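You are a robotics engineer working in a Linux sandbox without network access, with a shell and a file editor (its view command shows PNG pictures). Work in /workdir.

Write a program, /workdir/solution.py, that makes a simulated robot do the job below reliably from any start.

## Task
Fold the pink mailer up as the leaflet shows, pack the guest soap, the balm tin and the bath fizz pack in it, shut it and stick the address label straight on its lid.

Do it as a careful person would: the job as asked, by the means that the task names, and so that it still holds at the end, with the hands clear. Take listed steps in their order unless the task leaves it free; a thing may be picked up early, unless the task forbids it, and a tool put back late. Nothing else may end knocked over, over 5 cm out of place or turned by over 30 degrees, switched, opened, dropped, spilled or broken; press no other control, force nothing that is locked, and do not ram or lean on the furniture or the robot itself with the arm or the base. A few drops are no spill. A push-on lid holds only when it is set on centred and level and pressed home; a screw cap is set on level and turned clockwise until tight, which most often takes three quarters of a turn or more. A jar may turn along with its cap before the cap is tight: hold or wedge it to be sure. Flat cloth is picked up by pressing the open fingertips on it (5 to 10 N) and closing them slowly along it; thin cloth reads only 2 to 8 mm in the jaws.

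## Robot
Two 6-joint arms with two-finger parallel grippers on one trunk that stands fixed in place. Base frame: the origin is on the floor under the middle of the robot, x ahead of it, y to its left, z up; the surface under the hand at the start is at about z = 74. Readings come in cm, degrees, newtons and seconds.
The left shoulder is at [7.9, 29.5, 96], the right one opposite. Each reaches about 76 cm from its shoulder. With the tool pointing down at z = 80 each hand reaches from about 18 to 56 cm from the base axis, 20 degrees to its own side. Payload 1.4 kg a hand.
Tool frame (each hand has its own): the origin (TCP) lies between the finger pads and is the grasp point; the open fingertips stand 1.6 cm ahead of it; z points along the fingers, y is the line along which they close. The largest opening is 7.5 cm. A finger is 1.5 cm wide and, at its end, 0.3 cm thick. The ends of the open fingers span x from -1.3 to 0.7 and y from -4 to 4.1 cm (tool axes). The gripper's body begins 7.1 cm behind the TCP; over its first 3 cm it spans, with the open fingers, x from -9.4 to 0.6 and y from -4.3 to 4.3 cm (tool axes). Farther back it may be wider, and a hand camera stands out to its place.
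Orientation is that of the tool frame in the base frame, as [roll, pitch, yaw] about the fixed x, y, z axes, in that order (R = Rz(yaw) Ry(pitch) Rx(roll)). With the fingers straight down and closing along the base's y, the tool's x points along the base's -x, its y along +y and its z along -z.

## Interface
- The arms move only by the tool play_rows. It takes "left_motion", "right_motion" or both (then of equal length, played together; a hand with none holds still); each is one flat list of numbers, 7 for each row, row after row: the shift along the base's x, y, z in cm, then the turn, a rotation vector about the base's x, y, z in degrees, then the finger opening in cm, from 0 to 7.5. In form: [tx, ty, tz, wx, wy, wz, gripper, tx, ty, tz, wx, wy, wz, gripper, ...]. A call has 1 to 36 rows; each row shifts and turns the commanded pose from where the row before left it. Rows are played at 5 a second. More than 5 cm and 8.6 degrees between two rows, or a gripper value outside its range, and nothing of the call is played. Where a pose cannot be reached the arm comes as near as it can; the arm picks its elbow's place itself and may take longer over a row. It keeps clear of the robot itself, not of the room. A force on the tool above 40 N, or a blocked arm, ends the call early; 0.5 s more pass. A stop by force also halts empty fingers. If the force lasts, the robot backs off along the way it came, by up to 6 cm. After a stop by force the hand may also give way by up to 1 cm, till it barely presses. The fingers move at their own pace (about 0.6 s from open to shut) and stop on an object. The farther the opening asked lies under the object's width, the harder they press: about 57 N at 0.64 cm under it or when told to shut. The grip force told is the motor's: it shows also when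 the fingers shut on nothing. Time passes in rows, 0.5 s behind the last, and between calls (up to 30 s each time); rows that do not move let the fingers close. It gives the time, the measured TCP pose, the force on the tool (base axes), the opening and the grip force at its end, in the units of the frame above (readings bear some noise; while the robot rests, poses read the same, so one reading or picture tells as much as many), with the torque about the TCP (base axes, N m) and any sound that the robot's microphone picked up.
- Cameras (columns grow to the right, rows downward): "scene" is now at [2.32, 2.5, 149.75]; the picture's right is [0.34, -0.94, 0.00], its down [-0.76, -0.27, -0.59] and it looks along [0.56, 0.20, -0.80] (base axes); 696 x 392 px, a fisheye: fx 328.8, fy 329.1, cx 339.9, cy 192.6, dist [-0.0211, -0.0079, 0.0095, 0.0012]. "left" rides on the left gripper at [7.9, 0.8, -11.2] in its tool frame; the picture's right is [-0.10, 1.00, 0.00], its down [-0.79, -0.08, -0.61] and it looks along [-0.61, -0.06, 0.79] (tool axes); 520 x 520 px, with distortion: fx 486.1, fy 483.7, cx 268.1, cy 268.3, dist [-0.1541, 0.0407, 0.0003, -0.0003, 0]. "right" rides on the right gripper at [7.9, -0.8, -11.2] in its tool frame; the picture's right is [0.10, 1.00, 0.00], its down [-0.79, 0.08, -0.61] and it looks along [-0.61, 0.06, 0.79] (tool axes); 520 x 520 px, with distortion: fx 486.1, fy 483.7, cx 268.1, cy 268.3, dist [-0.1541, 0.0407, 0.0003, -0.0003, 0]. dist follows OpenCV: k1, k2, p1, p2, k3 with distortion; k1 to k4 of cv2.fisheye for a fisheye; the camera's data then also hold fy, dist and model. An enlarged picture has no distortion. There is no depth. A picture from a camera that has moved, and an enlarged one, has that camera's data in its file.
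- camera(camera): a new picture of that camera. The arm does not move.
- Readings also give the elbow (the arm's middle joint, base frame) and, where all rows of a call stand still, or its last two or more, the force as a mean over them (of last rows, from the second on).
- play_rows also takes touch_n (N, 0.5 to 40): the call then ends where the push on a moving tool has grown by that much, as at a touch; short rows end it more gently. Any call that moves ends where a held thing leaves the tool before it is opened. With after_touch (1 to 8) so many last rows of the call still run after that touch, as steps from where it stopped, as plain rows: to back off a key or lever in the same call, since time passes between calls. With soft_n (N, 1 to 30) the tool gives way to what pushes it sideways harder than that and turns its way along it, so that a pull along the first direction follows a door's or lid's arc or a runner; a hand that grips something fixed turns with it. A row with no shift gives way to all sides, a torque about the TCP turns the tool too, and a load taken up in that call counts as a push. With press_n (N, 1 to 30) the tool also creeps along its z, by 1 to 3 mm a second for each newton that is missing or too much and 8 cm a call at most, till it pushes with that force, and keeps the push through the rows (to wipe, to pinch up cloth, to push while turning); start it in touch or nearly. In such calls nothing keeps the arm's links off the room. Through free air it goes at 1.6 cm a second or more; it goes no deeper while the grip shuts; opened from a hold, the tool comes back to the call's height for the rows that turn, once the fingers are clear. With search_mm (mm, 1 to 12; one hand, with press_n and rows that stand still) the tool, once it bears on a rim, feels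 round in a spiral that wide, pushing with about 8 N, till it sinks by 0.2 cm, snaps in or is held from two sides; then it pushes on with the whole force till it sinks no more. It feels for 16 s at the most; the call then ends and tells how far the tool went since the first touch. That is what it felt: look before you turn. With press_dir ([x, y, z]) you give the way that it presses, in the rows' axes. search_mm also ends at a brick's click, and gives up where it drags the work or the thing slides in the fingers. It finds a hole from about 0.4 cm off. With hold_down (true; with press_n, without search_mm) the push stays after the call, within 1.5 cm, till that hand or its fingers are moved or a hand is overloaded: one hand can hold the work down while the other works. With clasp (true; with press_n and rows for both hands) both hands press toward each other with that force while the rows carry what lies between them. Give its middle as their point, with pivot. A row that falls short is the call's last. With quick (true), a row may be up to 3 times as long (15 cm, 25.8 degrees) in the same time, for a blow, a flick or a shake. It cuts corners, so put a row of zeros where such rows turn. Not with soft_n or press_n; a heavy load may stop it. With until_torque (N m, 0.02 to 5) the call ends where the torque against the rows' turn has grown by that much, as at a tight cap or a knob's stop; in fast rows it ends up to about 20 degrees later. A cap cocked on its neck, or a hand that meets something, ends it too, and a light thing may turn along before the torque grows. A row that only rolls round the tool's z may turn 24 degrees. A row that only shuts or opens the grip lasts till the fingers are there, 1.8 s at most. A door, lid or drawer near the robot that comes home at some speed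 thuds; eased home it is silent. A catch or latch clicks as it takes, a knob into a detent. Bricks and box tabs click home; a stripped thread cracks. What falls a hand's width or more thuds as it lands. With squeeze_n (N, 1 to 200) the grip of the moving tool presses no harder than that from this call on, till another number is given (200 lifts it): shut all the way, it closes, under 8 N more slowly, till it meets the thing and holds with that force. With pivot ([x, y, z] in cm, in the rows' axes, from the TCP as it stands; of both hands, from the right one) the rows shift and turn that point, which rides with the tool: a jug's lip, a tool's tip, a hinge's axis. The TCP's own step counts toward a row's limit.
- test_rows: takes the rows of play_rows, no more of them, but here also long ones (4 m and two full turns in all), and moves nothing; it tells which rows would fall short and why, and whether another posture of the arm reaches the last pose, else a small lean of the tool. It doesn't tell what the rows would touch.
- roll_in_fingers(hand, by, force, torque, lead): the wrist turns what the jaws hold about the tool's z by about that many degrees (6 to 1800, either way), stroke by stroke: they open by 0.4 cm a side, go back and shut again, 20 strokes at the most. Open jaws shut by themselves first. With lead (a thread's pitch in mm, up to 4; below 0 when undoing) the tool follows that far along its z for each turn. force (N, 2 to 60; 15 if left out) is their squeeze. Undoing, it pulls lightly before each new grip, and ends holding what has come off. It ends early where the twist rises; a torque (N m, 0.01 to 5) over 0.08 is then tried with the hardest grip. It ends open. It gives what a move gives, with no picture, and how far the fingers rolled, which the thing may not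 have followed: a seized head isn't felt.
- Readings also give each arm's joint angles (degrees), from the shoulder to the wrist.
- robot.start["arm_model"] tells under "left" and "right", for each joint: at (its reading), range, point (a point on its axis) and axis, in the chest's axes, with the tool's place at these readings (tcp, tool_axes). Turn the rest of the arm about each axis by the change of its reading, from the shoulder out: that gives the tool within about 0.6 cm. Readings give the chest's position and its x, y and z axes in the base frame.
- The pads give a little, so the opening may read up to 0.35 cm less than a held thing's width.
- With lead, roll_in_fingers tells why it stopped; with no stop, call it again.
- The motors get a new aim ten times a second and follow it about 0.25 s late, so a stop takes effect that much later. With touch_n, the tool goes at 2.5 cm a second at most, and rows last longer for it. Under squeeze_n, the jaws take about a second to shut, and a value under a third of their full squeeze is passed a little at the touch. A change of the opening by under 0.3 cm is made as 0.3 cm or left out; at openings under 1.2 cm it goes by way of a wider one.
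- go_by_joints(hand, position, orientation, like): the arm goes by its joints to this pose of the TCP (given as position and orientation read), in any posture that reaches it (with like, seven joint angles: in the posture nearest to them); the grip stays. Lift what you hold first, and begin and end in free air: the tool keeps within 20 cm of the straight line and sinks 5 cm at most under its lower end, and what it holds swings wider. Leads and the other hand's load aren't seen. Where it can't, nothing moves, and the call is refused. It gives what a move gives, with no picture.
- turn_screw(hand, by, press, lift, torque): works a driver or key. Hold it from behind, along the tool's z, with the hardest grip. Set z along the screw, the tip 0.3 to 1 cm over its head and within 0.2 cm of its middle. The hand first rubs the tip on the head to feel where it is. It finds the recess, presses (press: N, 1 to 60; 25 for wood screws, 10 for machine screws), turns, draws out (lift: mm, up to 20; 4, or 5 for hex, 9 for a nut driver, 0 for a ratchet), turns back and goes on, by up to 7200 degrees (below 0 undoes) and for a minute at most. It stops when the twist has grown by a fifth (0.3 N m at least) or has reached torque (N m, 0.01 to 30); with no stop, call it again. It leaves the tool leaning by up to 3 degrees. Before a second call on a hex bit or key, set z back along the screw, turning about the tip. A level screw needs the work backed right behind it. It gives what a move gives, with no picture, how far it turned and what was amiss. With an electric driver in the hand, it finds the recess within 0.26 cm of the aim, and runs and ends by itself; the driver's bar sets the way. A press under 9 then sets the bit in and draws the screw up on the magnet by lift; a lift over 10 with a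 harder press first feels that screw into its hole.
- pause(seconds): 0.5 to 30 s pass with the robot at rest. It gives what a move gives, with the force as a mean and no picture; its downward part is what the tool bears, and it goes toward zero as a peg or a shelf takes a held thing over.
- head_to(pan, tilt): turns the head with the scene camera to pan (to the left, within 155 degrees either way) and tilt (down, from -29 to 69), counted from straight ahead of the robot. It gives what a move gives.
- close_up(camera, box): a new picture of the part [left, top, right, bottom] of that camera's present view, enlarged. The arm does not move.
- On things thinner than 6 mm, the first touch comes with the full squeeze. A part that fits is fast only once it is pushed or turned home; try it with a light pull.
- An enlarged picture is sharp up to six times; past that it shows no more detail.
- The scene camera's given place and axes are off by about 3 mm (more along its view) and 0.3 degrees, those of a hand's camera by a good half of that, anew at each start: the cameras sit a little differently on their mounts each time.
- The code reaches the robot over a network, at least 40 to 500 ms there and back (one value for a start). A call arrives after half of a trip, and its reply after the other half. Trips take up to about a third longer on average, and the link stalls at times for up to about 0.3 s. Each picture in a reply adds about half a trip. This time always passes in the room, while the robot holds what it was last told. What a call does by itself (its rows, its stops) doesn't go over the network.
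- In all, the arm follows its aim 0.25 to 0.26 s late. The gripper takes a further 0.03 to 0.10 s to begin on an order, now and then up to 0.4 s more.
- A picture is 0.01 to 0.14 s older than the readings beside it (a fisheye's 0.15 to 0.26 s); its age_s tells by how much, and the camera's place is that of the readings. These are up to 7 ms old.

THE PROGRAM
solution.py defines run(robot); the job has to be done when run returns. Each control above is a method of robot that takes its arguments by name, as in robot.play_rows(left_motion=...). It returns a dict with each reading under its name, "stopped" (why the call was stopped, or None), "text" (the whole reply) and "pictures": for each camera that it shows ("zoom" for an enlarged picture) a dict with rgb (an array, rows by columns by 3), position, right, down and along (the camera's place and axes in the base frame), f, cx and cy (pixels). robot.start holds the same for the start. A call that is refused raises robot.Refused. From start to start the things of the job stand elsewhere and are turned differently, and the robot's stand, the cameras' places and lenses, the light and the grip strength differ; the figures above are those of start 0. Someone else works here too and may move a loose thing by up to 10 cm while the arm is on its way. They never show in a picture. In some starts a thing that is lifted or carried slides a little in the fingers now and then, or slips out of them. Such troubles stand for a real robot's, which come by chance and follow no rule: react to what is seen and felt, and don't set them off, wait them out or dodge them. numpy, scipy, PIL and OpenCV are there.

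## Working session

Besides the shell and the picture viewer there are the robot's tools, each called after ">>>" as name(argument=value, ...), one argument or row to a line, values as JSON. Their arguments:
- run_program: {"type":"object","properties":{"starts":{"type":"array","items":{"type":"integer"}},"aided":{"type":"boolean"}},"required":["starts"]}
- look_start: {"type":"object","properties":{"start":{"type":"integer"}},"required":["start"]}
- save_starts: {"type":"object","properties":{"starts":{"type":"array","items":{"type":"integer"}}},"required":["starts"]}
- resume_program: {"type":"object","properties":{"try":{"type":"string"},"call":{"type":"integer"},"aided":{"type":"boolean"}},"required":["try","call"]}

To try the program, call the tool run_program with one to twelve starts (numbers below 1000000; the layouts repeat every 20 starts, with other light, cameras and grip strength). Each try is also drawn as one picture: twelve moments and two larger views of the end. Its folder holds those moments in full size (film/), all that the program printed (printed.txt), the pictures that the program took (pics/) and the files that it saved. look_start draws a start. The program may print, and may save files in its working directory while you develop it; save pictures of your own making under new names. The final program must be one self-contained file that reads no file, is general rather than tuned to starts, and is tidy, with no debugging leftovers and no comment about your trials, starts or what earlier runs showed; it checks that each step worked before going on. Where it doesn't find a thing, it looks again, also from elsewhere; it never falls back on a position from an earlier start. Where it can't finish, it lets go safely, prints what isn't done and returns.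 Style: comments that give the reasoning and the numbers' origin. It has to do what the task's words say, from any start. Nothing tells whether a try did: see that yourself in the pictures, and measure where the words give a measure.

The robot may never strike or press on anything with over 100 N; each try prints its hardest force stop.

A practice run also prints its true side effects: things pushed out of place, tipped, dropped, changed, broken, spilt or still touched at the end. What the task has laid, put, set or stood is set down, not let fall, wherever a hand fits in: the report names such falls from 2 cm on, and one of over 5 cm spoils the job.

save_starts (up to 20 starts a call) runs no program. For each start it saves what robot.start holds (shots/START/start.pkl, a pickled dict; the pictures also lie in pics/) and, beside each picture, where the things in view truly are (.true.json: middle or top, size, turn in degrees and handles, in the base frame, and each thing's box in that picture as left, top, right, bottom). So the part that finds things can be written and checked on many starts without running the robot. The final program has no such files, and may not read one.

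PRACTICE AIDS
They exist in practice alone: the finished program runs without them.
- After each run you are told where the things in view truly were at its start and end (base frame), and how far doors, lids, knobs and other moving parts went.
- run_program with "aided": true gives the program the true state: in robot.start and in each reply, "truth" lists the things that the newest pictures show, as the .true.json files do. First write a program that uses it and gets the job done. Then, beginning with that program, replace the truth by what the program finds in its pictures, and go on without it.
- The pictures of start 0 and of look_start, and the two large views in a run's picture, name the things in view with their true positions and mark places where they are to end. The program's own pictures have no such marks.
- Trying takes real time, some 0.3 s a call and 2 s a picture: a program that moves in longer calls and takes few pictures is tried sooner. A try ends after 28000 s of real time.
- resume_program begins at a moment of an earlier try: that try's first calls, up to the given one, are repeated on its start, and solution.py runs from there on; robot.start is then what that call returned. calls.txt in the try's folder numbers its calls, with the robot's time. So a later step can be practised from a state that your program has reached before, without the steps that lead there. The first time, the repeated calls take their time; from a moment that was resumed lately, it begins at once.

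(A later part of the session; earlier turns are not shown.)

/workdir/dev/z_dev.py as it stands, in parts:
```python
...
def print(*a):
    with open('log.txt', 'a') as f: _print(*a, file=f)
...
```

```bash
cd /workdir && for s in 0 1 3 5 8 15; do echo "## $s"; grep -n "roll the side walls" -m1 -B7 runs/104_start$s/log.txt | sed 's/ r\[[-0-9 ]*\]//; s/ [LR][BF]e[=~][0-9]*//g' | cut -c1-200; done
```

```text
## 0
177-196 l[0.2 8.2 1.9] e[ 0.5 -0.3 -0. ] f[-2.1 0.8 2.3] w1.3/9 box[ 0.4 -0.5 0.1] -4/0 B~88 F~84 Li=104 Lo=90 Lt=71
178-197 l[0.1 8.3 1.9] e[ 0.4 -0.2 -0. ] f[-1.8 0.6 1.9] w0.9/22 box[ 0.3 -0.5 0.1] -4/0 B~88 F~84 Li=109 Lo=90 Lt=72
179-198 l[-0.5 8.5 1.4] e[-0.2 0. 0.4] f[ 0.1 0.3 -17.5] w0.9/22 box[ 0.3 -0.5 0.1] -4/0 B~88 F~84 Li=108 Lo=90 Lt=72
180-199 l[-0.4 8.3 1.5] e[-0.1 -0.2 0.5] f[ 0.7 0.2 -18.6] w0.9/22
181-200 l[0.3 8.1 9.1] e[ 0.2 -0.2 0.3] f[-0.3 0.2 -0.4] w2.5/0 box[ 0.3 -0.5 0.1] -4/0 B~88 F~84 Li=107 Lo=90 Lt=72
182-   !! 201 ['left hand out of reach, approached as far as the arm can: row 11 (row 11: the arm would meet the other arm; short by 0.8 cm and 6.0 degrees)']
183-201 l[-4. 9.7 7.9] e[-3.5 1.4 2. ] f[ 0.9 5.3 -18. ] w0.0/44 box[ 0.4 -0.5 0.1] -4/0 B=88 F~84 Li=107 Lo=90 Lt=72
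184:roll the side walls: a move ended early: the arm would meet the other arm
## 1
167-191 r[-0.3 -4.7 4.7] e[ 0. 0. -0.1] f[ 1.9 2.2 -6.3] w4.9/0 box[0.6 0.7 0.1] 4/0 B~86 F=87 Ri=21 Ro=90 Rt=86
168-192 r[-0.1 -5.1 2.9] e[0.2 0.4 0.4] f[-0.4 -0.9 -1.7] w3.6/1 box[0.6 0.7 0.1] 4/0 B~86 F=87 Ri=39 Ro=90 Rt=97
169-193 r[-0.3 -6.2 1.9] e[ 0. -0. -0.] f[-1.1 -1.1 0.1] w2.9/1 box[0.6 0.7 0.1] 3/0 B~86 F=87 Ri=60 Ro=89 Rt=97
170-194 r[-0.2 -7.9 1.9] e[ 0.1 0.6 -0. ] f[ 0.5 -0.7 -1.2] w2.2/9 box[0.6 0.6 0.1] 4/0 B~86 F=87 Ri=67 Ro=89 Rt=94
171-195 r[-0.1 -8. 1.9] e[0.2 0.5 0. ] f[-1.1 -1.1 2.4] w1.8/13 box[0.6 0.6 0.2] 3/0 B~86 F=87 Ri=85 Ro=89 Rt=81
172-196 r[-0.7 -8. 1.2] e[-0.4 0.5 0.2] f[ 2.1 0.4 -20.3] w1.6/15 box[0.6 0.6 0.1] 4/0 B~86 F=87 Ri=92 Ro=90 Rt=76
173-197 r[-0.7 -8. 1.2] e[-0.4 0.5 0.2] f[ 1.9 0.3 -19.9] w1.6/15 box[0.6 0.6 0.1] 4/0 B~86 F=87 Ri=93 Ro=90 Rt=76
174:roll the side walls: the side wall is not in the fingers
## 3
181-206 r[ 0. -4.9 2.9] e[0.3 0.5 0.3] f[-0.8 -0.5 -1.4] w3.7/0 box[1.2 0.4 0.1] 4/0 B~87 F=87 Ri=34 Ro=90 Rt=99
182-207 r[ 0.1 -5.7 2.2] e[0.4 0.5 0.3] f[-0.7 -1.1 -1.3] w2.9/0 box[1.2 0.4 0.1] 4/0 B~87 F=87 Ri=49 Ro=90 Rt=99
183-208 r[ 0. -5.8 2. ] e[0.3 0.4 0.1] f[-0.9 -1.2 -1.1] w2.9/1 box[1.2 0.4 0.1] 4/0 B~87 F=87 Ri=52 Ro=90 Rt=99
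184-209 r[-0. -7.8 2.1] e[0.3 0.7 0.2] f[-0.6 -1. 0.5] w2.1/8 box[1. 0.2 0.1] 3/0 B~87 F=87 Ri=62 Ro=89 Rt=98
185-210 r[-0. -7.8 2.1] e[0.3 0.7 0.2] f[-0.4 -0.9 0.2] w2.1/15 box[1. 0.2 0.1] 3/0 B~87 F=87 Ri=64 Ro=89 Rt=96
186-211 r[-0.7 -7.7 1.3] e[-0.4 0.8 0.3] f[ 3.5 1. -21.1] w2.1/14
187-212 r[-0.7 -7.7 1.3] e[-0.4 0.8 0.3] f[ 3.5 1. -21. ] w2.1/14
188:roll the side walls: the side wall is not in the fingers
## 5
187-200 l[0.1 6.3 2.5] e[0.4 0.1 0.6] f[-0.2 -0. -2.7] w2.8/2 box[ 0.3 -0. 0.1] -6/0 B~88 F=86 Li=50 Lo=90 Lt=99
188-201 l[0.1 6.3 2.5] e[0.4 0.1 0.6] f[ 0.3 -0.2 -4.5] w2.8/2
189-202 l[-0. 6.4 2.2] e[0.3 0.2 0.3] f[ 0. 0.1 -4.2] w2.8/1 box[ 0.3 -0. 0.1] -6/0 B~88 F=86 Li=54 Lo=90 Lt=99
190-203 l[-0. 8.2 2.1] e[ 0.3 -0.3 0.2] f[-0.5 0.4 -0.2] w2.2/8 box[ 0.2 -0.1 0.1] -6/0 B~88 F=86 Li=62 Lo=89 Lt=97
191-204 l[-0.1 8.2 2.1] e[ 0.2 -0.3 0.2] f[-1.3 0.8 1.6] w2.0/14 box[ 0.2 -0.1 0.1] -6/0 B~88 F=86 Li=70 Lo=89 Lt=92
192-205 l[-0.4 8.5 1.7] e[-0.1 -0. 0.7] f[ 0.9 -0.5 -21. ] w2.0/14
193-206 l[-0.4 8.5 1.7] e[-0.1 -0. 0.7] f[ 1. -0.5 -21.1] w2.0/14
194:roll the side walls: the side wall is not in the fingers
## 8
175-187 r[ 0.2 -4.5 4.7] e[0.5 0.2 0.2] f[ 0.2 1.2 -2.4] w4.5/0 box[0.1 0.1 0.1] 4/0 B~89 F=86 Ri=16 Ro=90 Rt=89
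176-188 r[ 0.4 -5.3 3.2] e[0.7 0.4 0.8] f[-1. -0.2 -0.5] w3.4/1 box[0.1 0.1 0.1] 4/0 B~89 F=86 Ri=34 Ro=90 Rt=99
177-189 r[ 0.3 -6. 2.1] e[0.6 0.2 0.2] f[-2.1 -0.9 2. ] w2.7/1 box[0.1 0.1 0.1] 4/0 B~89 F=86 Ri=54 Ro=90 Rt=99
178-190 r[ 0.2 -8. 2.1] e[0.5 0.5 0.2] f[-0.7 -0.5 0.7] w2.1/8 box[-0.1 -0. 0.1] 3/0 B~89 F~86 Ri=62 Ro=89 Rt=97
179-191 r[ 0.2 -8. 2.1] e[0.5 0.5 0.2] f[-0.8 -0.5 0.8] w2.1/15 box[-0.1 -0. 0.1] 3/0 B~89 F~86 Ri=65 Ro=89 Rt=96
180-192 r[-0.4 -8.1 1.5] e[-0.1 0.4 0.5] f[ 0.2 -0.2 -17. ] w2.1/17 box[-0.1 -0. 0.1] 3/0 B~89 F~86 Ri=66 Ro=89 Rt=95
181-193 r[-0.3 -8.1 1.6] e[-0. 0.4 0.6] f[ 0.1 -0.3 -16.9] w2.1/16
182:roll the side walls: the side wall is not in the fingers
## 15
178-202 r[-0.3 -4.9 4.9] e[-0. -0.2 -0.1] f[-0.3 0.8 -3.1] w4.8/0 box[0.1 0.6 0.1] 2/0 B~90 F~86 Ri=17 Ro=90 Rt=89
179-203 r[-0.2 -5.2 2.8] e[0.1 0.3 0.3] f[-1.1 -1.4 -1.1] w3.6/0 box[0.1 0.6 0.1] 2/0 B~90 F~86 Ri=39 Ro=89 Rt=98
180-204 r[-0.2 -5.8 2.1] e[0.1 0.4 0.2] f[-1.6 -2. 0.2] w2.8/1 box[0.1 0.6 0.1] 2/0 B~90 F~86 Ri=54 Ro=89 Rt=98
181-205 r[-0.2 -7.8 2. ] e[0.1 0.7 0.1] f[-0.3 -1.2 0.7] w2.2/8 box[-0. 0.5 0.2] 2/0 B~90 F~86 Ri=64 Ro=89 Rt=96
182-206 r[-0.2 -7.8 2. ] e[0.1 0.7 0.1] f[-0.7 -1.3 1.6] w2.1/14 box[-0. 0.5 0.2] 2/0 B~90 F~86 Ri=68 Ro=89 Rt=93
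183-207 r[-0.7 -8. 1.5] e[-0.4 0.5 0.5] f[ 1.5 -0.6 -19.8] w2.0/15 box[-0. 0.5 0.1] 2/0 B~90 F~86 Ri=69 Ro=89 Rt=93
184-208 r[-0.8 -8. 1.6] e[-0.5 0.5 0.6] f[ 1.7 -0.6 -20.2] w2.0/14
185:roll the side walls: the side wall is not in the fingers
```

```bash
cd /workdir && cat > /tmp/rolls.py <<'E'
import re,glob,sys
for d in sorted(glob.glob('runs/*')):
    n=int(d[5:8])
    if n<72: continue
    try: L=open(d+'/log.txt').read().splitlines()
    except: continue
    for S in 'LR':
        out=[]; on=False; st=''
        for l in L:
            a={k:int(v) for k,v in re.findall(r' (\w+)[=~](-?\d+)',l)}
            if not on and a.get(S+'i',0)>48 and a.get(S+'o',0)>80 and not out: on=True
            if not on: continue
            if 'click' in l: out.append('CLICK%d'%l.count('click')); 
            m=re.search(S.lower()+r'\[ ?(\S+) +(\S+) +(\S+) ?\] e\[.*?\] r\[.*?\] f\[ ?(\S+) +(\S+) +(\S+?) ?\] w(\S+)',l)
            if m:
                if S+'i' in a: st=f"{a[S+'o']}/{a.get(S+'t')}/{a[S+'i']}"
                out.append(f"[v{abs(float(m[2]))} z{float(m[3])} f{float(m[6]):.0f} w{m[7]} {st}]")
            if len(out)>8 or 'CLICK2' in out[:-1]: break
        if len(out)>2: print(d[5:],S,' '.join(out))
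E
python3 /tmp/rolls.py | cut -c1-420
```

```text
072_start11 R [v5.5 z0.9 f-3 w3.0/1 90/98/60] [v5.7 z0.6 f-2 w3.0/1 90/98/61] [v8.0 z0.6 f-2 w0.8/53 90/73/108] [v8.2 z0.8 f-0 w2.6/0 90/77/102]
073_start11 R [v8.7 z6.0 f-2 w0.0/37 90/78/102] CLICK2 [v8.4 z5.8 f-7 w0.0/38 90/82/97]
074_start11 L [v6.1 z0.3 f-0 w2.9/1 89/98/61] [v8.4 z0.5 f2 w0.9/55 90/73/107] CLICK2 [v8.3 z5.5 f-12 w0.0/38 90/80/99]
074_start11 R [v5.2 z1.7 f-1 w3.6/1 89/98/50] [v5.8 z0.4 f-1 w2.9/1 89/98/60] [v8.2 z0.5 f-2 w0.9/55 90/73/107] CLICK2 [v7.9 z5.6 f-12 w0.0/37 90/84/96]
075_start11 L [v25.5 z2.1 f0 w7.5/0 90/80/99] [v25.6 z2.0 f-0 w3.7/9 90/80/99] [v3.7 z1.5 f-6 w3.7/9 90/80/99] [v3.8 z9.5 f1 w4.5/0 90/80/99] [v34.8 z1.8 f-0 w7.5/0 90/80/99] [v34.9 z1.9 f-0 w4.0/16 90/80/99] [v3.5 z1.6 f-5 w4.0/16 90/80/99] [v3.6 z9.4 f1 w4.8/0 90/80/99] [v0.1 z9.4 f0 w4.0/0 90/80/99]
076_start11 L [v49.5 z22.4 f2 w0.0/38 90/80/99] [v28.1 z2.1 f-1 w7.5/0 90/80/99] [v28.3 z1.8 f-0 w3.7/9 90/80/99] [v21.0 z16.1 f7 w3.7/10 90/80/99] [v3.9 z1.4 f-2 w3.7/9 90/80/99] [v3.9 z9.4 f1 w4.2/0 90/81/99] [v37.1 z1.6 f2 w7.3/0 90/81/99] [v37.2 z1.5 f3 w4.0/14 90/81/99] [v3.2 z1.3 f-2 w4.0/15 90/81/99]
076_start11 R [v12.3 z2.4 f-15 w0.9/55 90/84/97] [v8.5 z7.4 f-0 w4.0/0 90/83/96] [v42.5 z22.7 f-2 w4.0/0 90/83/96] [v7.4 z3.0 f-8 w0.9/55 90/84/96] [v7.6 z4.0 f-19 w0.9/55 90/84/96]
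077_start11 L [v10.5 z11.6 f-2 w2.0/0 90/81/99] [v10.5 z11.3 f1 w2.0/0 90/81/99] [v11.1 z11.1 f1 w2.0/0 90/81/99] [v10.4 z11.0 f3 w2.8/0 90/81/99] [v8.4 z12.3 f0 w4.1/0 90/81/99] [v6.6 z13.0 f-3 w3.6/0 90/81/99] [v4.9 z12.8 f-0 w2.6/0 90/81/99] [v4.2 z12.8 f-1 w0.8/0 90/81/99] [v15.0 z14.9 f-0 w4.2/0 90/81/99]
078_start11 L [v9.8 z10.6 f-5 w0.2/55 90/81/99] [v12.1 z10.4 f0 w3.0/0 90/81/99] [v10.6 z11.7 f-0 w5.5/0 90/81/99] [v10.3 z11.2 f-0 w5.5/0 90/81/99] [v7.5 z11.6 f2 w5.2/0 90/81/99] [v5.3 z11.9 f0 w3.5/0 90/81/99] [v4.9 z11.9 f-0 w2.4/0 90/81/99] [v4.6 z12.0 f-3 w0.9/3 90/81/99] [v14.7 z13.4 f-0 w5.0/0 90/81/99]
079_start11 L [v5.8 z2.9 f-2 w0.9/55 90/81/99] [v8.4 z4.2 f-12 w0.9/56 90/81/99] [v11.7 z24.0 f-0 w4.0/0 90/81/98] [v0.7 z18.0 f-8 w0.2/55 90/81/98] [v0.6 z20.7 f1 w3.0/0 90/81/98] [v0.0 z19.9 f-1 w5.5/0 90/81/98] [v0.0 z19.1 f-1 w5.5/0 90/81/98] [v0.4 z15.8 f-4 w5.2/0 90/81/98] [v0.2 z16.3 f-7 w3.4/0 90/81/98]
079_start11 R [v9.1 z3.8 f-12 w0.9/55 90/83/97] [v8.4 z8.7 f-0 w4.0/0 90/83/96] [v9.4 z11.0 f-6 w0.2/55 90/83/96] [v12.2 z10.5 f3 w3.0/0 90/83/96] [v10.5 z11.8 f0 w5.5/0 90/83/96] [v10.2 z11.8 f-1 w5.5/0 90/83/96] [v7.1 z12.2 f-0 w5.2/0 90/83/96] [v4.8 z12.3 f-1 w3.4/1 90/83/96] [v4.6 z12.3 f-2 w2.4/0 90/83/96]
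080_start11 L [v0.7 z25.6 f5 w4.0/0 90/81/98] [v0.0 z17.0 f-5 w3.0/3 90/81/98] [v0.1 z16.8 f-6 w3.0/3 90/81/98] [v0.2 z15.4 f-6 w3.0/3 90/81/98] [v0.2 z15.2 f-7 w3.0/3 90/81/98] [v0.1 z15.3 f-7 w3.0/4 90/81/98] [v0.1 z15.2 f-8 w3.0/4 90/81/98] [v0.1 z15.2 f-8 w3.0/4 90/81/98] [v0.1 z15.1 f-9 w3.0/4 90/81/98]
081_start11 L [v0.7 z25.5 f4 w4.0/0 90/81/98] [v0.1 z17.0 f-4 w3.0/3 90/81/98] [v0.0 z16.5 f-7 w3.0/4 90/81/98] [v0.1 z14.9 f-7 w3.0/3 90/81/98] [v0.0 z15.0 f-7 w3.0/3 90/81/98] [v0.0 z15.0 f-8 w3.0/4 90/81/98] [v0.1 z14.9 f-8 w3.0/5 90/81/98] [v0.1 z14.9 f-9 w3.1/6 90/81/98] [v0.0 z14.8 f-10 w3.1/5 90/81/98]
082_start11 L [v0.6 z25.5 f4 w4.0/0 90/81/98] [v0.1 z17.0 f-4 w3.0/3 90/81/98] [v0.0 z16.4 f-7 w3.0/3 90/81/98] [v0.1 z15.0 f-7 w3.0/3 90/81/98] [v0.1 z15.0 f-7 w3.0/3 90/81/98] [v0.0 z15.0 f-8 w3.0/4 90/81/98] [v0.0 z15.0 f-8 w3.0/4 90/81/98] [v0.0 z14.9 f-9 w3.1/5 90/81/98] [v0.0 z14.9 f-10 w3.1/5 90/81/98]
083_start11 L [v4.3 z12.1 f-1 w0.9/1 90/81/99] [v9.0 z11.3 f0 w5.3/0 90/81/98] [v4.4 z12.2 f-2 w0.9/1 90/81/98] [v9.0 z11.3 f0 w5.3/0 90/81/98] [v4.3 z12.1 f-2 w0.8/56 90/81/98] [v9.0 z11.3 f0 w5.1/0 90/81/98] [v4.3 z12.2 f-1 w0.8/54 90/81/98] [v9.0 z11.3 f0 w5.0/0 90/81/98] [v8.7 z11.8 f-0 w7.0/1 90/81/98]
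084_start11 L [v0.7 z25.6 f5 w4.0/0 90/81/98] [v0.0 z17.0 f-5 w3.0/2 90/81/98] [v0.0 z16.4 f-7 w3.0/2 90/81/98] [v0.3 z12.4 f-4 w3.0/0 90/81/98] [v0.9 z9.8 f-0 w3.0/0 90/81/98] [v0.2 z21.9 f-0 w6.0/0 90/81/98] [v0.1 z18.9 f-0 w6.0/0 90/81/98] [v0.0 z18.0 f-0 w5.5/0 90/81/98] [v0.1 z16.6 f-2 w5.2/0 90/81/98]
084_start11 R [v10.6 z12.1 f3 w0.2/55 90/83/96] [v7.9 z12.4 f0 w3.1/2 90/83/96] [v7.5 z12.5 f0 w3.1/2 90/83/96] [v4.8 z12.1 f-4 w3.1/0 90/83/96] [v4.3 z11.9 f-2 w3.1/0 90/83/96] [v12.9 z11.8 f1 w6.0/0 90/83/96] [v9.8 z11.8 f-0 w6.0/0 90/83/96] [v9.1 z11.9 f-0 w5.4/0 90/83/96] [v7.2 z12.0 f0 w5.2/0 90/83/96]
085_start11 L [v13.7 z11.8 f2 w4.0/0 90/81/99] [v8.1 z12.1 f-1 w3.1/1 90/81/99] [v10.7 z11.6 f1 w3.0/0 90/81/99] [v8.2 z11.5 f0 w3.1/1 90/81/99] [v10.7 z11.6 f2 w3.0/0 90/81/99] [v6.0 z11.7 f-2 w3.0/1 90/81/99] [v10.3 z11.7 f-0 w3.5/0 90/81/99] [v4.7 z12.4 f-4 w2.9/0 90/81/99] [v10.2 z11.3 f1 w3.5/0 90/81/99]
086_start11 R [v10.6 z12.1 f3 w0.2/55 90/83/96] [v8.1 z11.9 f1 w3.1/1 90/83/96] [v7.9 z12.1 f1 w3.1/1 90/83/96] [v7.2 z12.2 f-2 w3.1/2 90/83/96] [v6.9 z12.2 f-1 w3.1/2 90/83/96] [v12.9 z11.9 f0 w6.0/0 90/83/96] [v9.8 z12.0 f-0 w6.0/0 90/83/96] [v9.3 z12.0 f-0 w5.4/0 90/83/96] [v7.5 z11.9 f-0 w5.2/0 90/83/96]
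087_start11 L [v0.7 z25.7 f4 w4.0/0 90/81/98] [v0.1 z17.1 f-4 w3.0/2 90/81/98] [v0.1 z16.9 f-5 w3.0/3 90/81/98] [v0.1 z16.0 f-6 w3.0/2 90/81/98] [v0.0 z15.3 f-6 w3.0/2 90/81/98] [v0.1 z21.9 f1 w6.0/0 90/81/98] [v0.0 z18.9 f1 w6.0/0 90/81/98] [v0.0 z18.0 f1 w5.7/0 90/81/98] [v0.1 z16.6 f-2 w5.4/0 90/81/98]
087_start11 R [v10.6 z12.1 f3 w0.2/55 90/83/96] [v8.1 z12.0 f0 w3.1/1 90/83/96] [v7.9 z12.2 f0 w3.1/1 90/83/96] [v7.2 z12.3 f-1 w3.1/2 90/83/96] [v13.0 z11.8 f0 w6.0/0 90/83/96] [v9.8 z12.0 f-0 w6.0/0 90/83/96] [v9.3 z12.0 f-1 w5.0/0 90/83/96] [v8.2 z11.9 f-1 w4.7/0 90/83/96] [v6.8 z12.0 f1 w4.3/0 90/83/96]
090_start11 L [v0.8 z25.7 f4 w4.0/0 90/81/98] [v0.0 z17.1 f-4 w3.0/2 90/81/98] [v0.0 z17.0 f-5 w3.0/3 90/81/98] [v0.1 z16.5 f-6 w3.0/2 90/81/98] [v0.0 z15.6 f-6 w3.0/2 90/81/98] [v0.1 z22.0 f1 w6.0/0 90/81/98] [v0.2 z19.1 f1 w6.0/0 90/81/98] [v0.1 z18.1 f0 w5.7/0 90/81/98] [v0.1 z16.6 f-1 w5.4/0 90/81/98]
091_start11 L [v0.4 z12.8 f0 w3.8/3 90/81/98] [v0.7 z11.8 f-3 w3.8/2 90/81/98] [v0.5 z9.5 f-3 w3.8/3 90/81/98] [v0.5 z8.7 f-4 w3.5/6 90/81/98] [v0.2 z9.6 f-5 w4.6/5 90/81/98] [v0.2 z10.3 f-5 w5.1/10 90/81/98] [v1.0 z10.1 f-5 w5.3/21 90/81/98] [v1.1 z9.8 f-10 w5.3/20 90/81/98] [v0.9 z8.9 f-15 w5.3/20 90/81/98]
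092_start11 L [v0.8 z25.7 f4 w4.0/0 90/81/98] [v0.0 z17.2 f-3 w3.0/1 90/81/98] [v0.0 z17.1 f-4 w3.0/2 90/81/98] [v0.2 z16.7 f-5 w3.0/2 90/81/98] [v0.1 z16.4 f-6 w3.0/2 90/81/98] [v0.1 z15.3 f-6 w3.0/2 90/81/98] [v0.1 z21.9 f1 w6.0/0 90/81/98] [v0.1 z18.8 f1 w6.0/0 90/81/98] [v0.1 z18.0 f1 w5.3/0 90/81/98]
093_start11 L [v0.1 z13.4 f1 w2.9/3 90/81/98] [v0.6 z12.7 f-3 w2.9/1 90/81/98] [v0.4 z8.7 f-2 w2.9/3 90/81/98] [v0.3 z8.1 f-3 w3.3/3 90/81/98] [v0.1 z7.9 f-3 w4.0/2 90/81/98] [v0.1 z7.7 f-1 w4.5/1 90/81/98] [v0.0 z5.4 f-4 w4.4/1 90/81/98] [v0.1 z5.1 f-9 w4.5/1 90/81/98] [v0.2 z4.7 f-14 w4.5/2 90/81/98]
094_start11 R [v39.6 z10.5 f1 w3.4/0 90/83/96] [v39.3 z10.7 f0 w3.4/0 90/83/96] [v39.3 z11.4 f-0 w0.0/55 90/83/96] [v39.1 z12.6 f0 w0.0/55 90/83/96] [v39.1 z14.5 f0 w0.0/55 90/83/96] [v39.1 z17.5 f0 w0.0/56 90/83/96] [v39.3 z21.8 f0 w0.0/55 90/83/96] [v0.7 z19.3 f2 w0.0/55 90/83/96] [v0.8 z13.9 f2 w0.0/55 90/83/96]
095_start11 L [v1.6 z5.5 f-7 w2.2/0 90/81/98] [v2.0 z7.3 f2 w2.2/0 90/81/98] [v1.7 z5.4 f-6 w2.2/0 90/81/98] [v2.2 z13.6 f1 w2.2/0 90/81/98] [v49.4 z22.4 f1 w2.2/0 90/81/98]
095_start11 R [v1.0 z9.6 f2 w1.4/0 90/83/96] [v1.0 z9.6 f1 w1.4/0 90/83/96] [v1.0 z9.4 f1 w1.4/0 90/83/96] [v0.7 z16.5 f2 w1.4/0 90/83/96] [v39.3 z22.7 f1 w1.4/0 90/83/96]
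096_start0 L [v6.0 z0.7 f-1 w2.9/2 90/99/58] [v6.1 z0.5 f-1 w2.9/2 90/99/59] [v8.6 z0.4 f1 w0.9/44 90/72/109] CLICK2 [v8.5 z5.4 f-14 w0.0/44 90/86/93]
096_start0 R [v5.8 z0.4 f-2 w2.9/1 90/98/60] [v8.2 z0.5 f-1 w0.8/57 90/69/111] [v7.9 z5.6 f-13 w0.0/40 49/53/68] [v7.7 z7.9 f1 w0.0/39 49/51/61] [v9.2 z3.4 f-13 w0.2/57 4/75/84] [v9.1 z4.4 f-25 w0.2/57 5/75/84] [v9.3 z4.3 f-29 w0.2/57 6/75/84] [v8.7 z4.4 f-16 w0.2/57 18/51/61] CLICK2
098_start0 L [v6.0 z1.0 f2 w2.9/0 90/99/57] [v8.5 z1.0 f3 w0.9/40 90/72/108] [v8.5 z0.4 f-18 w0.9/40 90/72/108] [v8.3 z7.4 f2 w2.5/0 90/75/104] CLICK2 [v8.4 z5.4 f-10 w0.0/44 90/86/95]
098_start0 R [v5.8 z1.3 f-2 w2.9/0 90/99/57] [v8.5 z1.2 f3 w0.8/57 90/74/106] CLICK2 [v8.6 z0.1 f-20 w0.9/10 90/82/98]
100_start11 L [v6.2 z0.9 f-1 w2.9/1 89/98/61] [v8.2 z1.4 f5 w1.7/7 89/78/92] [v8.2 z-0.3 f-17 w1.7/10 89/75/96] [v8.2 z7.4 f1 w2.5/0 90/78/101] CLICK2 [v8.6 z5.4 f-10 w0.0/42 90/80/99]
100_start11 R [v5.3 z1.8 f1 w3.6/1 88/96/52] [v5.8 z1.0 f3 w3.0/1 89/96/61] [v8.4 z1.3 f5 w1.6/8 89/74/98] CLICK2 [v8.8 z-0.1 f-19 w0.9/10 90/82/98]
100_start3 R [v5.9 z1.1 f-3 w2.9/1 89/98/59] [v8.0 z1.6 f1 w1.9/6 89/80/87] [v7.8 z0.3 f-23 w1.8/8 89/76/94] [v8.1 z6.7 f-0 w4.0/2 88/64/78] [v46.9 z22.4 f-0 w4.0/2 88/64/78]
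101_start17 R [v4.4 z5.7 f-10 w4.9/0 91/31/64] [v4.5 z5.0 f-18 w4.1/2 91/19/84] [v4.8 z4.2 f-16 w3.5/35 90/14/108] [v4.8 z4.0 f-15 w3.5/35 90/13/108] [v5.1 z3.8 f-16 w3.5/32 90/13/109] [v5.3 z3.7 f-15 w3.4/48 91/14/110] [v5.3 z3.7 f-15 w3.4/47 91/15/109] [v5.2 z3.7 f-16 w3.4/47 91/15/109] [v5.2 z3.7 f-16 w3.4/47 91/15/109]
101_start5 R [v6.0 z0.6 f1 w2.9/1 89/97/63] [v8.6 z1.7 f2 w0.9/35 90/69/111] [v8.6 z1.6 f2 w0.9/34 90/70/110] [v8.7 z0.6 f-16 w0.9/33 90/71/110] [v8.6 z7.9 f-0 w2.5/0 90/70/109] [v8.6 z5.6 f-17 w0.0/39 90/70/108] [v8.5 z8.1 f-2 w0.0/39 90/70/108] CLICK1 [v8.4 z14.0 f0 w0.0/39 90/70/108]
101_start8 R [v5.8 z1.1 f0 w2.9/1 90/98/58] [v8.3 z1.9 f0 w0.9/34 90/71/109] [v8.4 z1.9 f0 w0.9/33 90/71/109] [v8.6 z1.0 f-13 w0.9/34 90/72/109] [v8.3 z8.5 f2 w2.5/0 90/70/109] [v8.3 z5.6 f-13 w0.0/39 90/70/108] [v8.1 z8.2 f1 w0.0/38 90/70/108] CLICK1 [v8.0 z14.6 f0 w0.0/40 90/70/108]
104_start0 L [v5.1 z2.8 f1 w3.7/1 90/80/56] [v5.9 z2.0 f3 w2.9/1 90/86/66] [v8.2 z1.9 f2 w1.3/9 90/71/104] [v8.3 z1.9 f2 w0.9/22 90/72/109] [v8.5 z1.4 f-18 w0.9/22 90/72/108] [v8.3 z1.5 f-19 w0.9/22 90/72/108] [v8.1 z9.1 f-0 w2.5/0 90/72/107] [v9.7 z7.9 f-18 w0.0/44 90/72/107] [v9.7 z8.8 f20 w0.0/44 90/72/107]
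104_start1 R [v6.2 z1.9 f0 w2.9/1 89/97/60] [v7.9 z1.9 f-1 w2.2/9 89/94/67] [v8.0 z1.9 f2 w1.8/13 89/81/85] [v8.0 z1.2 f-20 w1.6/15 90/76/92] [v8.0 z1.2 f-20 w1.6/15 90/76/93] [v7.9 z7.8 f-1 w7.5/0 90/78/102] [v46.1 z22.8 f0 w7.5/0 90/78/101]
104_start15 R [v5.8 z2.1 f0 w2.8/1 89/98/54] [v7.8 z2.0 f1 w2.2/8 89/96/64] [v7.8 z2.0 f2 w2.1/14 89/93/68] [v8.0 z1.5 f-20 w2.0/15 89/93/69] [v8.0 z1.6 f-20 w2.0/14 89/93/69] [v7.7 z8.3 f0 w7.5/0 50/54/42] [v46.6 z22.9 f-2 w7.5/0 50/54/42]
104_start17 R [v5.0 z2.8 f-0 w3.7/0 90/85/53] [v5.7 z2.1 f1 w2.9/1 88/91/60] [v7.8 z2.0 f2 w1.8/7 89/85/81] [v7.8 z2.0 f1 w1.7/14 90/79/88] [v7.8 z1.4 f-20 w1.6/15 90/78/89] [v7.8 z1.4 f-20 w1.6/15 90/78/90] CLICK2 [v7.8 z7.7 f0 w7.5/0 90/81/98]
104_start3 R [v5.7 z2.2 f-1 w2.9/0 90/99/49] [v5.8 z2.0 f-1 w2.9/1 90/99/52] [v7.8 z2.1 f0 w2.1/8 89/98/62] [v7.8 z2.1 f0 w2.1/15 89/96/64] [v7.7 z1.3 f-21 w2.1/14 89/96/64] [v7.7 z1.3 f-21 w2.1/14 89/96/64] [v7.3 z8.2 f-0 w7.5/0 51/56/41] [v46.8 z22.7 f-2 w7.5/0 51/56/41] [v10.7 z10.4 f1 w0.0/44 51/56/40]
104_start5 L [v6.3 z2.5 f-3 w2.8/2 90/99/50] [v6.3 z2.5 f-4 w2.8/2 90/99/50] [v6.4 z2.2 f-4 w2.8/1 90/99/54] [v8.2 z2.1 f-0 w2.2/8 89/97/62] [v8.2 z2.1 f2 w2.0/14 89/92/70] [v8.5 z1.7 f-21 w2.0/14 89/92/70] [v8.5 z1.7 f-21 w2.0/14 89/92/70] [v8.2 z8.6 f1 w7.5/0 51/56/45] [v49.3 z22.8 f-3 w7.5/0 51/56/45]
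104_start8 R [v6.0 z2.1 f2 w2.7/1 90/99/54] [v8.0 z2.1 f1 w2.1/8 89/97/62] [v8.0 z2.1 f1 w2.1/15 89/96/65] [v8.1 z1.5 f-17 w2.1/17 89/95/66] [v8.1 z1.6 f-17 w2.1/16 89/95/66] [v7.9 z8.4 f2 w7.5/0 90/70/109] [v54.2 z22.6 f-3 w7.5/0 90/70/108] [v10.8 z10.5 f-4 w0.0/39 90/70/57] [v12.0 z5.3 f-0 w5.0/0 50/56/58]
104_start9 L [v6.0 z2.0 f-3 w3.0/0 90/98/52] [v7.9 z1.9 f1 w2.1/13 89/95/66] [v7.9 z1.9 f1 w2.1/12 89/95/66] [v8.2 z1.4 f-19 w2.2/15 89/95/66] [v8.1 z1.5 f-20 w2.2/15 89/95/66] [v7.9 z8.1 f1 w7.5/0 90/79/100] [v48.1 z22.5 f-0 w7.5/0 90/79/100]
```

```bash
cd /workdir && cat dev/a_kin.py dev/b_shape.py; cat data.py; sed -n '201p' runs/104_start0/calls.txt | cut -c1-1500
```

```text
import copy
import re

import numpy as np
import cv2
from scipy.spatial.transform import Rotation as Rot
from scipy.optimize import least_squares

HANDS = ("left", "right")
SIDE = {"left": 1, "right": -1}
OTHER = {"left": "right", "right": "left"}
X, Y, Z = np.eye(3)


def unit(v):
    v = np.asarray(v, float)
    return v / np.linalg.norm(v)


def rot(axis, deg):
    return cv2.Rodrigues(unit(axis) * np.radians(deg))[0]


def rotvec(R):
    """Rotation vector of R in degrees."""
    return Rot.from_matrix(R).as_rotvec(degrees=True)


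def from_rotvec(w):
    return cv2.Rodrigues(np.radians(np.asarray(w, float)))[0]


def pose(R=None, p=(0, 0, 0)):
    T = np.eye(4)
    if R is not None:
        T[:3, :3] = R
    T[:3, 3] = p
    return T


def inv(T):
    return pose(T[:3, :3].T, -T[:3, :3].T @ T[:3, 3])


def apply(T, pts):
    return np.asarray(pts, float) @ T[:3, :3].T + T[:3, 3]


def about(point, axis, deg):
    R = rot(axis, deg)
    return pose(R, np.asarray(point) - R @ point)


UPPER, FORE, FORE_BEND, WRIST = 26.4, np.hypot(24.5, 6.0), np.degrees(np.arctan2(6.0, 24.5)), 7.4
TOOL_HOME = np.array([[0., 0, 1], [0, 1, 0], [-1, 0, 0]])
TCP_FROM_WRIST = np.array([4.4, 0, 16.63])
LOW = np.array([-140., -88, 2, -88, -88, -118])
HIGH = np.array([140., 118, 175, 88, 88, 118])


def links(hand, q):
    """Frames at the shoulder, elbow, wrist pitch, wrist centre and TCP."""
    T1 = pose(rot(Z, q[0]), (6, 30 * SIDE[hand], 96)) @ pose(rot(Y, q[1]), (2, 0, 0))
    T2 = T1 @ pose(rot(Y, q[2] - 90), (0, 0, UPPER))
    T3 = T2 @ pose(rot(Y, q[3]), (24.5, 0, 6))
    T4 = T3 @ pose(rot(Z, q[4]) @ rot(X, q[5]) @ TOOL_HOME, (WRIST, 0, 0))
    return T1, T2, T3, T4, T4 @ pose(p=TCP_FROM_WRIST)


def fk(hand, q):
    return links(hand, q)[-1]


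def ik(hand, T):
    """Joint angles for a TCP pose and the margin (degrees) to the nearest limit; below 0 it is out of reach."""
    R = T[:3, :3]
    w = T[:3, 3] - R @ TCP_FROM_WRIST - (6, 30 * SIDE[hand], 96)
    q1 = np.degrees(np.arctan2(w[1], w[0]))
    M = rot(Z, -q1) @ R @ TOOL_HOME.T
    pitch = np.arctan2(-M[2, 0], M[0, 0])
    if pitch < -np.pi / 2:
        pitch += 2 * np.pi
    q5 = np.degrees(np.arcsin(np.clip(M[1, 0], -1, 1)))
    q6 = np.degrees(np.arctan2(-M[1, 2], M[1, 1]))
    r, h = np.hypot(w[0], w[1]) - 2 - WRIST * np.cos(pitch), w[2] + WRIST * np.sin(pitch)
    d = np.hypot(r, h)
    bend = np.degrees(np.arccos(np.clip((d * d - UPPER ** 2 - FORE ** 2) / (2 * UPPER * FORE), -1, 1)))
    q2 = np.degrees(np.arctan2(r, h) - np.arccos(np.clip((d * d + UPPER ** 2 - FORE ** 2) / (2 * UPPER * d), -1, 1)))
    q3 = bend + FORE_BEND
    q = np.array([q1, q2, q3, np.degrees(pitch) - q2 - q3 + 90, q5, q6])
    return q, min((q - LOW).min(), (HIGH - q).min(), 5 * (UPPER + FORE - 0.5 - d))


def read_joints(hand, reply):
    a, s = reply[hand + "_joint angles"], SIDE[hand]
    return np.array([-s * a[0], a[1], a[3], a[4], s * (a[5] - 90), -s * a[6]])


def read_pose(hand, reply):
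    return pose(Rot.from_euler("xyz", reply[hand + "_orientation"], degrees=True).as_matrix(), reply[hand + "_position"])


def between(A, B):
    """The shift and the turn, in the base's axes, that lead from A to B."""
    return np.r_[B[:3, 3] - A[:3, 3], rotvec(B[:3, :3] @ A[:3, :3].T)]


def blend(A, B, t):
    return pose(from_rotvec(t * rotvec(B[:3, :3] @ A[:3, :3].T)) @ A[:3, :3], (1 - t) * A[:3, 3] + t * B[:3, 3])


def aim(heading, tilt, roll=0):
    """Tool axes: the fingers point down, leaning by tilt toward heading; at roll 0 the camera is on the near side."""
    return rot(Z, heading) @ rot(Y, -tilt) @ rot(Z, roll) @ np.diag([-1., 1, -1])


def jacobian(hand, q, point):
    """Shift (m) of a point of the tool and the tool's turn, for each radian of each joint."""
    T1, T2, T3, T4, T = links(hand, q)
    axes = [Z, T1[:3, 1], T2[:3, 1], T3[:3, 1], T3[:3, 2], T4[:3, 2]]
    origins = [np.array([6, 30 * SIDE[hand], 96])] + [F[:3, 3] for F in (T1, T2, T3, T4, T4)]
    return np.array([np.r_[np.cross(a, apply(T, point) - o) / 100, a] for a, o in zip(axes, origins)]).T


def block(xs, ys, zs):
    return np.array([(x, y, z) for x in xs for y in ys for z in zs], float)


def drum(a, b, radius, sides=8):
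    axis = unit(np.subtract(b, a))
    spoke = radius * unit(np.cross(axis, (0.1, 0.2, 0.3)))
    return np.array([end + rot(axis, deg) @ spoke for end in np.array([a, b]) for deg in range(0, 360, 360 // sides)])


FINGER = [np.r_[block((-0.6, 0.6), (0, 0.3), [1.6]), block((-2.9, 0.6), (0, 0.7), [-0.9])],
          np.r_[block((-2.9, 0.6), (0, 0.7), [-0.9]), block((-6.3, 0.6), (0, 2.3), [-4.5])],
          np.r_[block((-6.3, 0.6), (0, 2.3), [-4.5]), block((-10.3, 0.6), (0, 2.3), (-5.8, -8.2))]]
PALM = [block((-10.2, 0.6), (-4.4, 4.4), (-7.1, -9.3)), block((-10, -7), (-1.5, 1.5), (-9, -12)), drum((-4.4, 0, -9.3), (-4.4, 0, -19), 3.2),
        block((7.3, 10.2), (-2, 2), (-10.6, -13.8)), drum((8.5, 0, -13), (-1.5, 0, -12), 0.8)]
WRIST_PARTS = [block((4.4, 10.4), (-3, 3), (3, 9.0)), drum((0, -3.6, 0), (0, 3.6, 0), 3.6), block((0, 7.4), (-2.5, 2.5), (0, 6))]
FOREARM = [drum((4, 0, 6), (24.5, 0, 6), 3.2), block((-4, 8), (-4, 4), (-4, 9))]


def arm_parts(hand, q, width):
    """The arm as convex bodies (their corners in the base frame): the two fingertips first."""
    _, elbow, pitch, _, tcp = links(hand, q)
    fingers = [(part + (0, width / 2, 0)) * (1, s, 1) for part in FINGER for s in (1, -1)]
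    return [apply(T, part) for T, parts in ((tcp, fingers + PALM), (pitch, WRIST_PARTS), (elbow, FOREARM)) for part in parts]


def _directions(n=700):
    z, turn = np.linspace(-1, 1, n), np.arange(n) * np.pi * (3 - np.sqrt(5))
    return np.r_[np.c_[np.sqrt(1 - z * z) * np.cos(turn), np.sqrt(1 - z * z) * np.sin(turn), z], np.eye(3), -np.eye(3)].T


DIRECTIONS = _directions()


class Fences:
    """Convex bodies to keep clear of."""

    def __init__(self, bodies):
        self.low = np.array([(body @ DIRECTIONS).min(0) for body in bodies], np.float32)

    def gaps(self, bodies):
        """The gap from each of these bodies to each fence: the widest slab that fits between the two."""
        high = np.array([(body @ DIRECTIONS).max(0) for body in bodies], np.float32)
        return (self.low - high[:, None]).max(-1)


def panel_bodies(box, angles):
    return {name: apply(box @ T, [(u, v, z) for u, v in PANELS[name][3] for z in (-CARD / 2, CARD / 2)]) for name, T in panel_poses(angles).items()}


TRUNK = block((-10, 15.5), (-36, 36), (60, 85))
"""offline data: exec(open('data.py').read())"""
import sys,glob
_argv=sys.argv; sys.argv=['x']; exec(open('/workdir/dry.py').read().split("if __name__")[0]); sys.argv=_argv
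from PIL import Image, ImageDraw
def load_view(f):
    d=json.load(open(f[:-4]+'.json')); d['rgb']=np.array(Image.open(f).convert('RGB')); return View(d)
def pname(n): return n[12:].replace(' wall','').replace('lid wing','wing').replace(' flap','')
def looks(run):
    """(picture, job with arms, true box, true angles, fresh angle names) for each look of a run"""
    d=f'/workdir/runs/{run}'
    j=Dry(R0); j.load(sorted(glob.glob(d+'/ck_*.pkl'),key=os.path.getmtime)[-1])
    arms=[]
    with open(d+'/arms.pkl','rb') as f:
        try:
            while 1: arms.append(pickle.load(f))
        except EOFError: pass
    tr={n:t for n,p,t in map(json.loads,open(d+'/truths.jsonl'))}
    LONG={v:pname('pink mailer '+k) for k,v in SHORT.items()}
    for l in open(d+'/log.txt'):
        m=re.match(r'(\d+) @\S* (\d+) ',l)
        if not m: continue
        n=int(m[1]); t={x['name']:x for x in tr.get(n) or []}
        a=[x for x in arms if x[0]<n]
        if 'pink mailer' not in t or not a: continue
        for h in HANDS: j.arm[h].__dict__.update(a[-1][1][h])
        ang=dict.fromkeys(PANELS,0.)
        for k,v in re.findall(r'(tuck flap|\w+)[=~](-?\d+)',l): ang[LONG.get(k,'tuck')]=float(v)
        fresh=[pname(k) for k,x in t.items() if 'now' in x]
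        ang|={pname(k):x['now'] for k,x in t.items() if 'now' in x}
        v=load_view(glob.glob(f'{d}/pics/{m[2]}_zoom.png')[0]); v.T=v.T@j.scene_mount
        b=t['pink mailer']; j.truth=t
        yield m[2],v,j,level(*b['centre'][:2],j.table,b['yaw']+90),ang,fresh
def sheet(ims,cols,w,out='/workdir/pics/m.png'):
    ims=[Image.fromarray(np.clip(i,0,255).astype(np.uint8)).convert('RGB') for i in ims]
    h=int(w*ims[0].size[1]/ims[0].size[0]); o=Image.new('RGB',(cols*w,-(-len(ims)//cols)*h))
    for k,i in enumerate(ims): o.paste(i.resize((w,h),Image.LANCZOS),(k%cols*w,k//cols*h))
    o.save(out)
def at_call(run,n,ck=None):
    """job (arms as at call n) and the view taken by call n, and its truth"""
    d=f'/workdir/runs/{run}'; j=Dry(R0)
    cks=[(pickle.load(open(f,'rb'))['ncall'],f) for f in glob.glob(d+'/ck_*.pkl')]; j.load(max(c for c in cks if c[0]<=n)[1])
    with open(d+'/arms.pkl','rb') as f:
        try:
            while (x:=pickle.load(f))[0]<n:
                for h in HANDS: j.arm[h].__dict__.update(x[1][h])
                j.box=x[2]
        except EOFError: pass
    _,p,t=[x for x in map(json.loads,open(d+'/truths.jsonl')) if x[0]==n][0]
    v=load_view(f'{d}/pics/{p}'); cam=p[4:-4]
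    if cam in HANDS: a=j.arm[cam]; v.T=a.now@inv(a.read)@v.T@a.mount
    else: v.T=v.T@j.scene_mount
    return j,v,{x['name']:x for x in t or []}
def outline(im,v,pts,c=(255,0,0)):
    cv2.polylines(im,[cv2.convexHull(v.project(pts).astype(np.float32)).astype(np.int32)],True,c,1); return im
201 420.8 s play_rows
```

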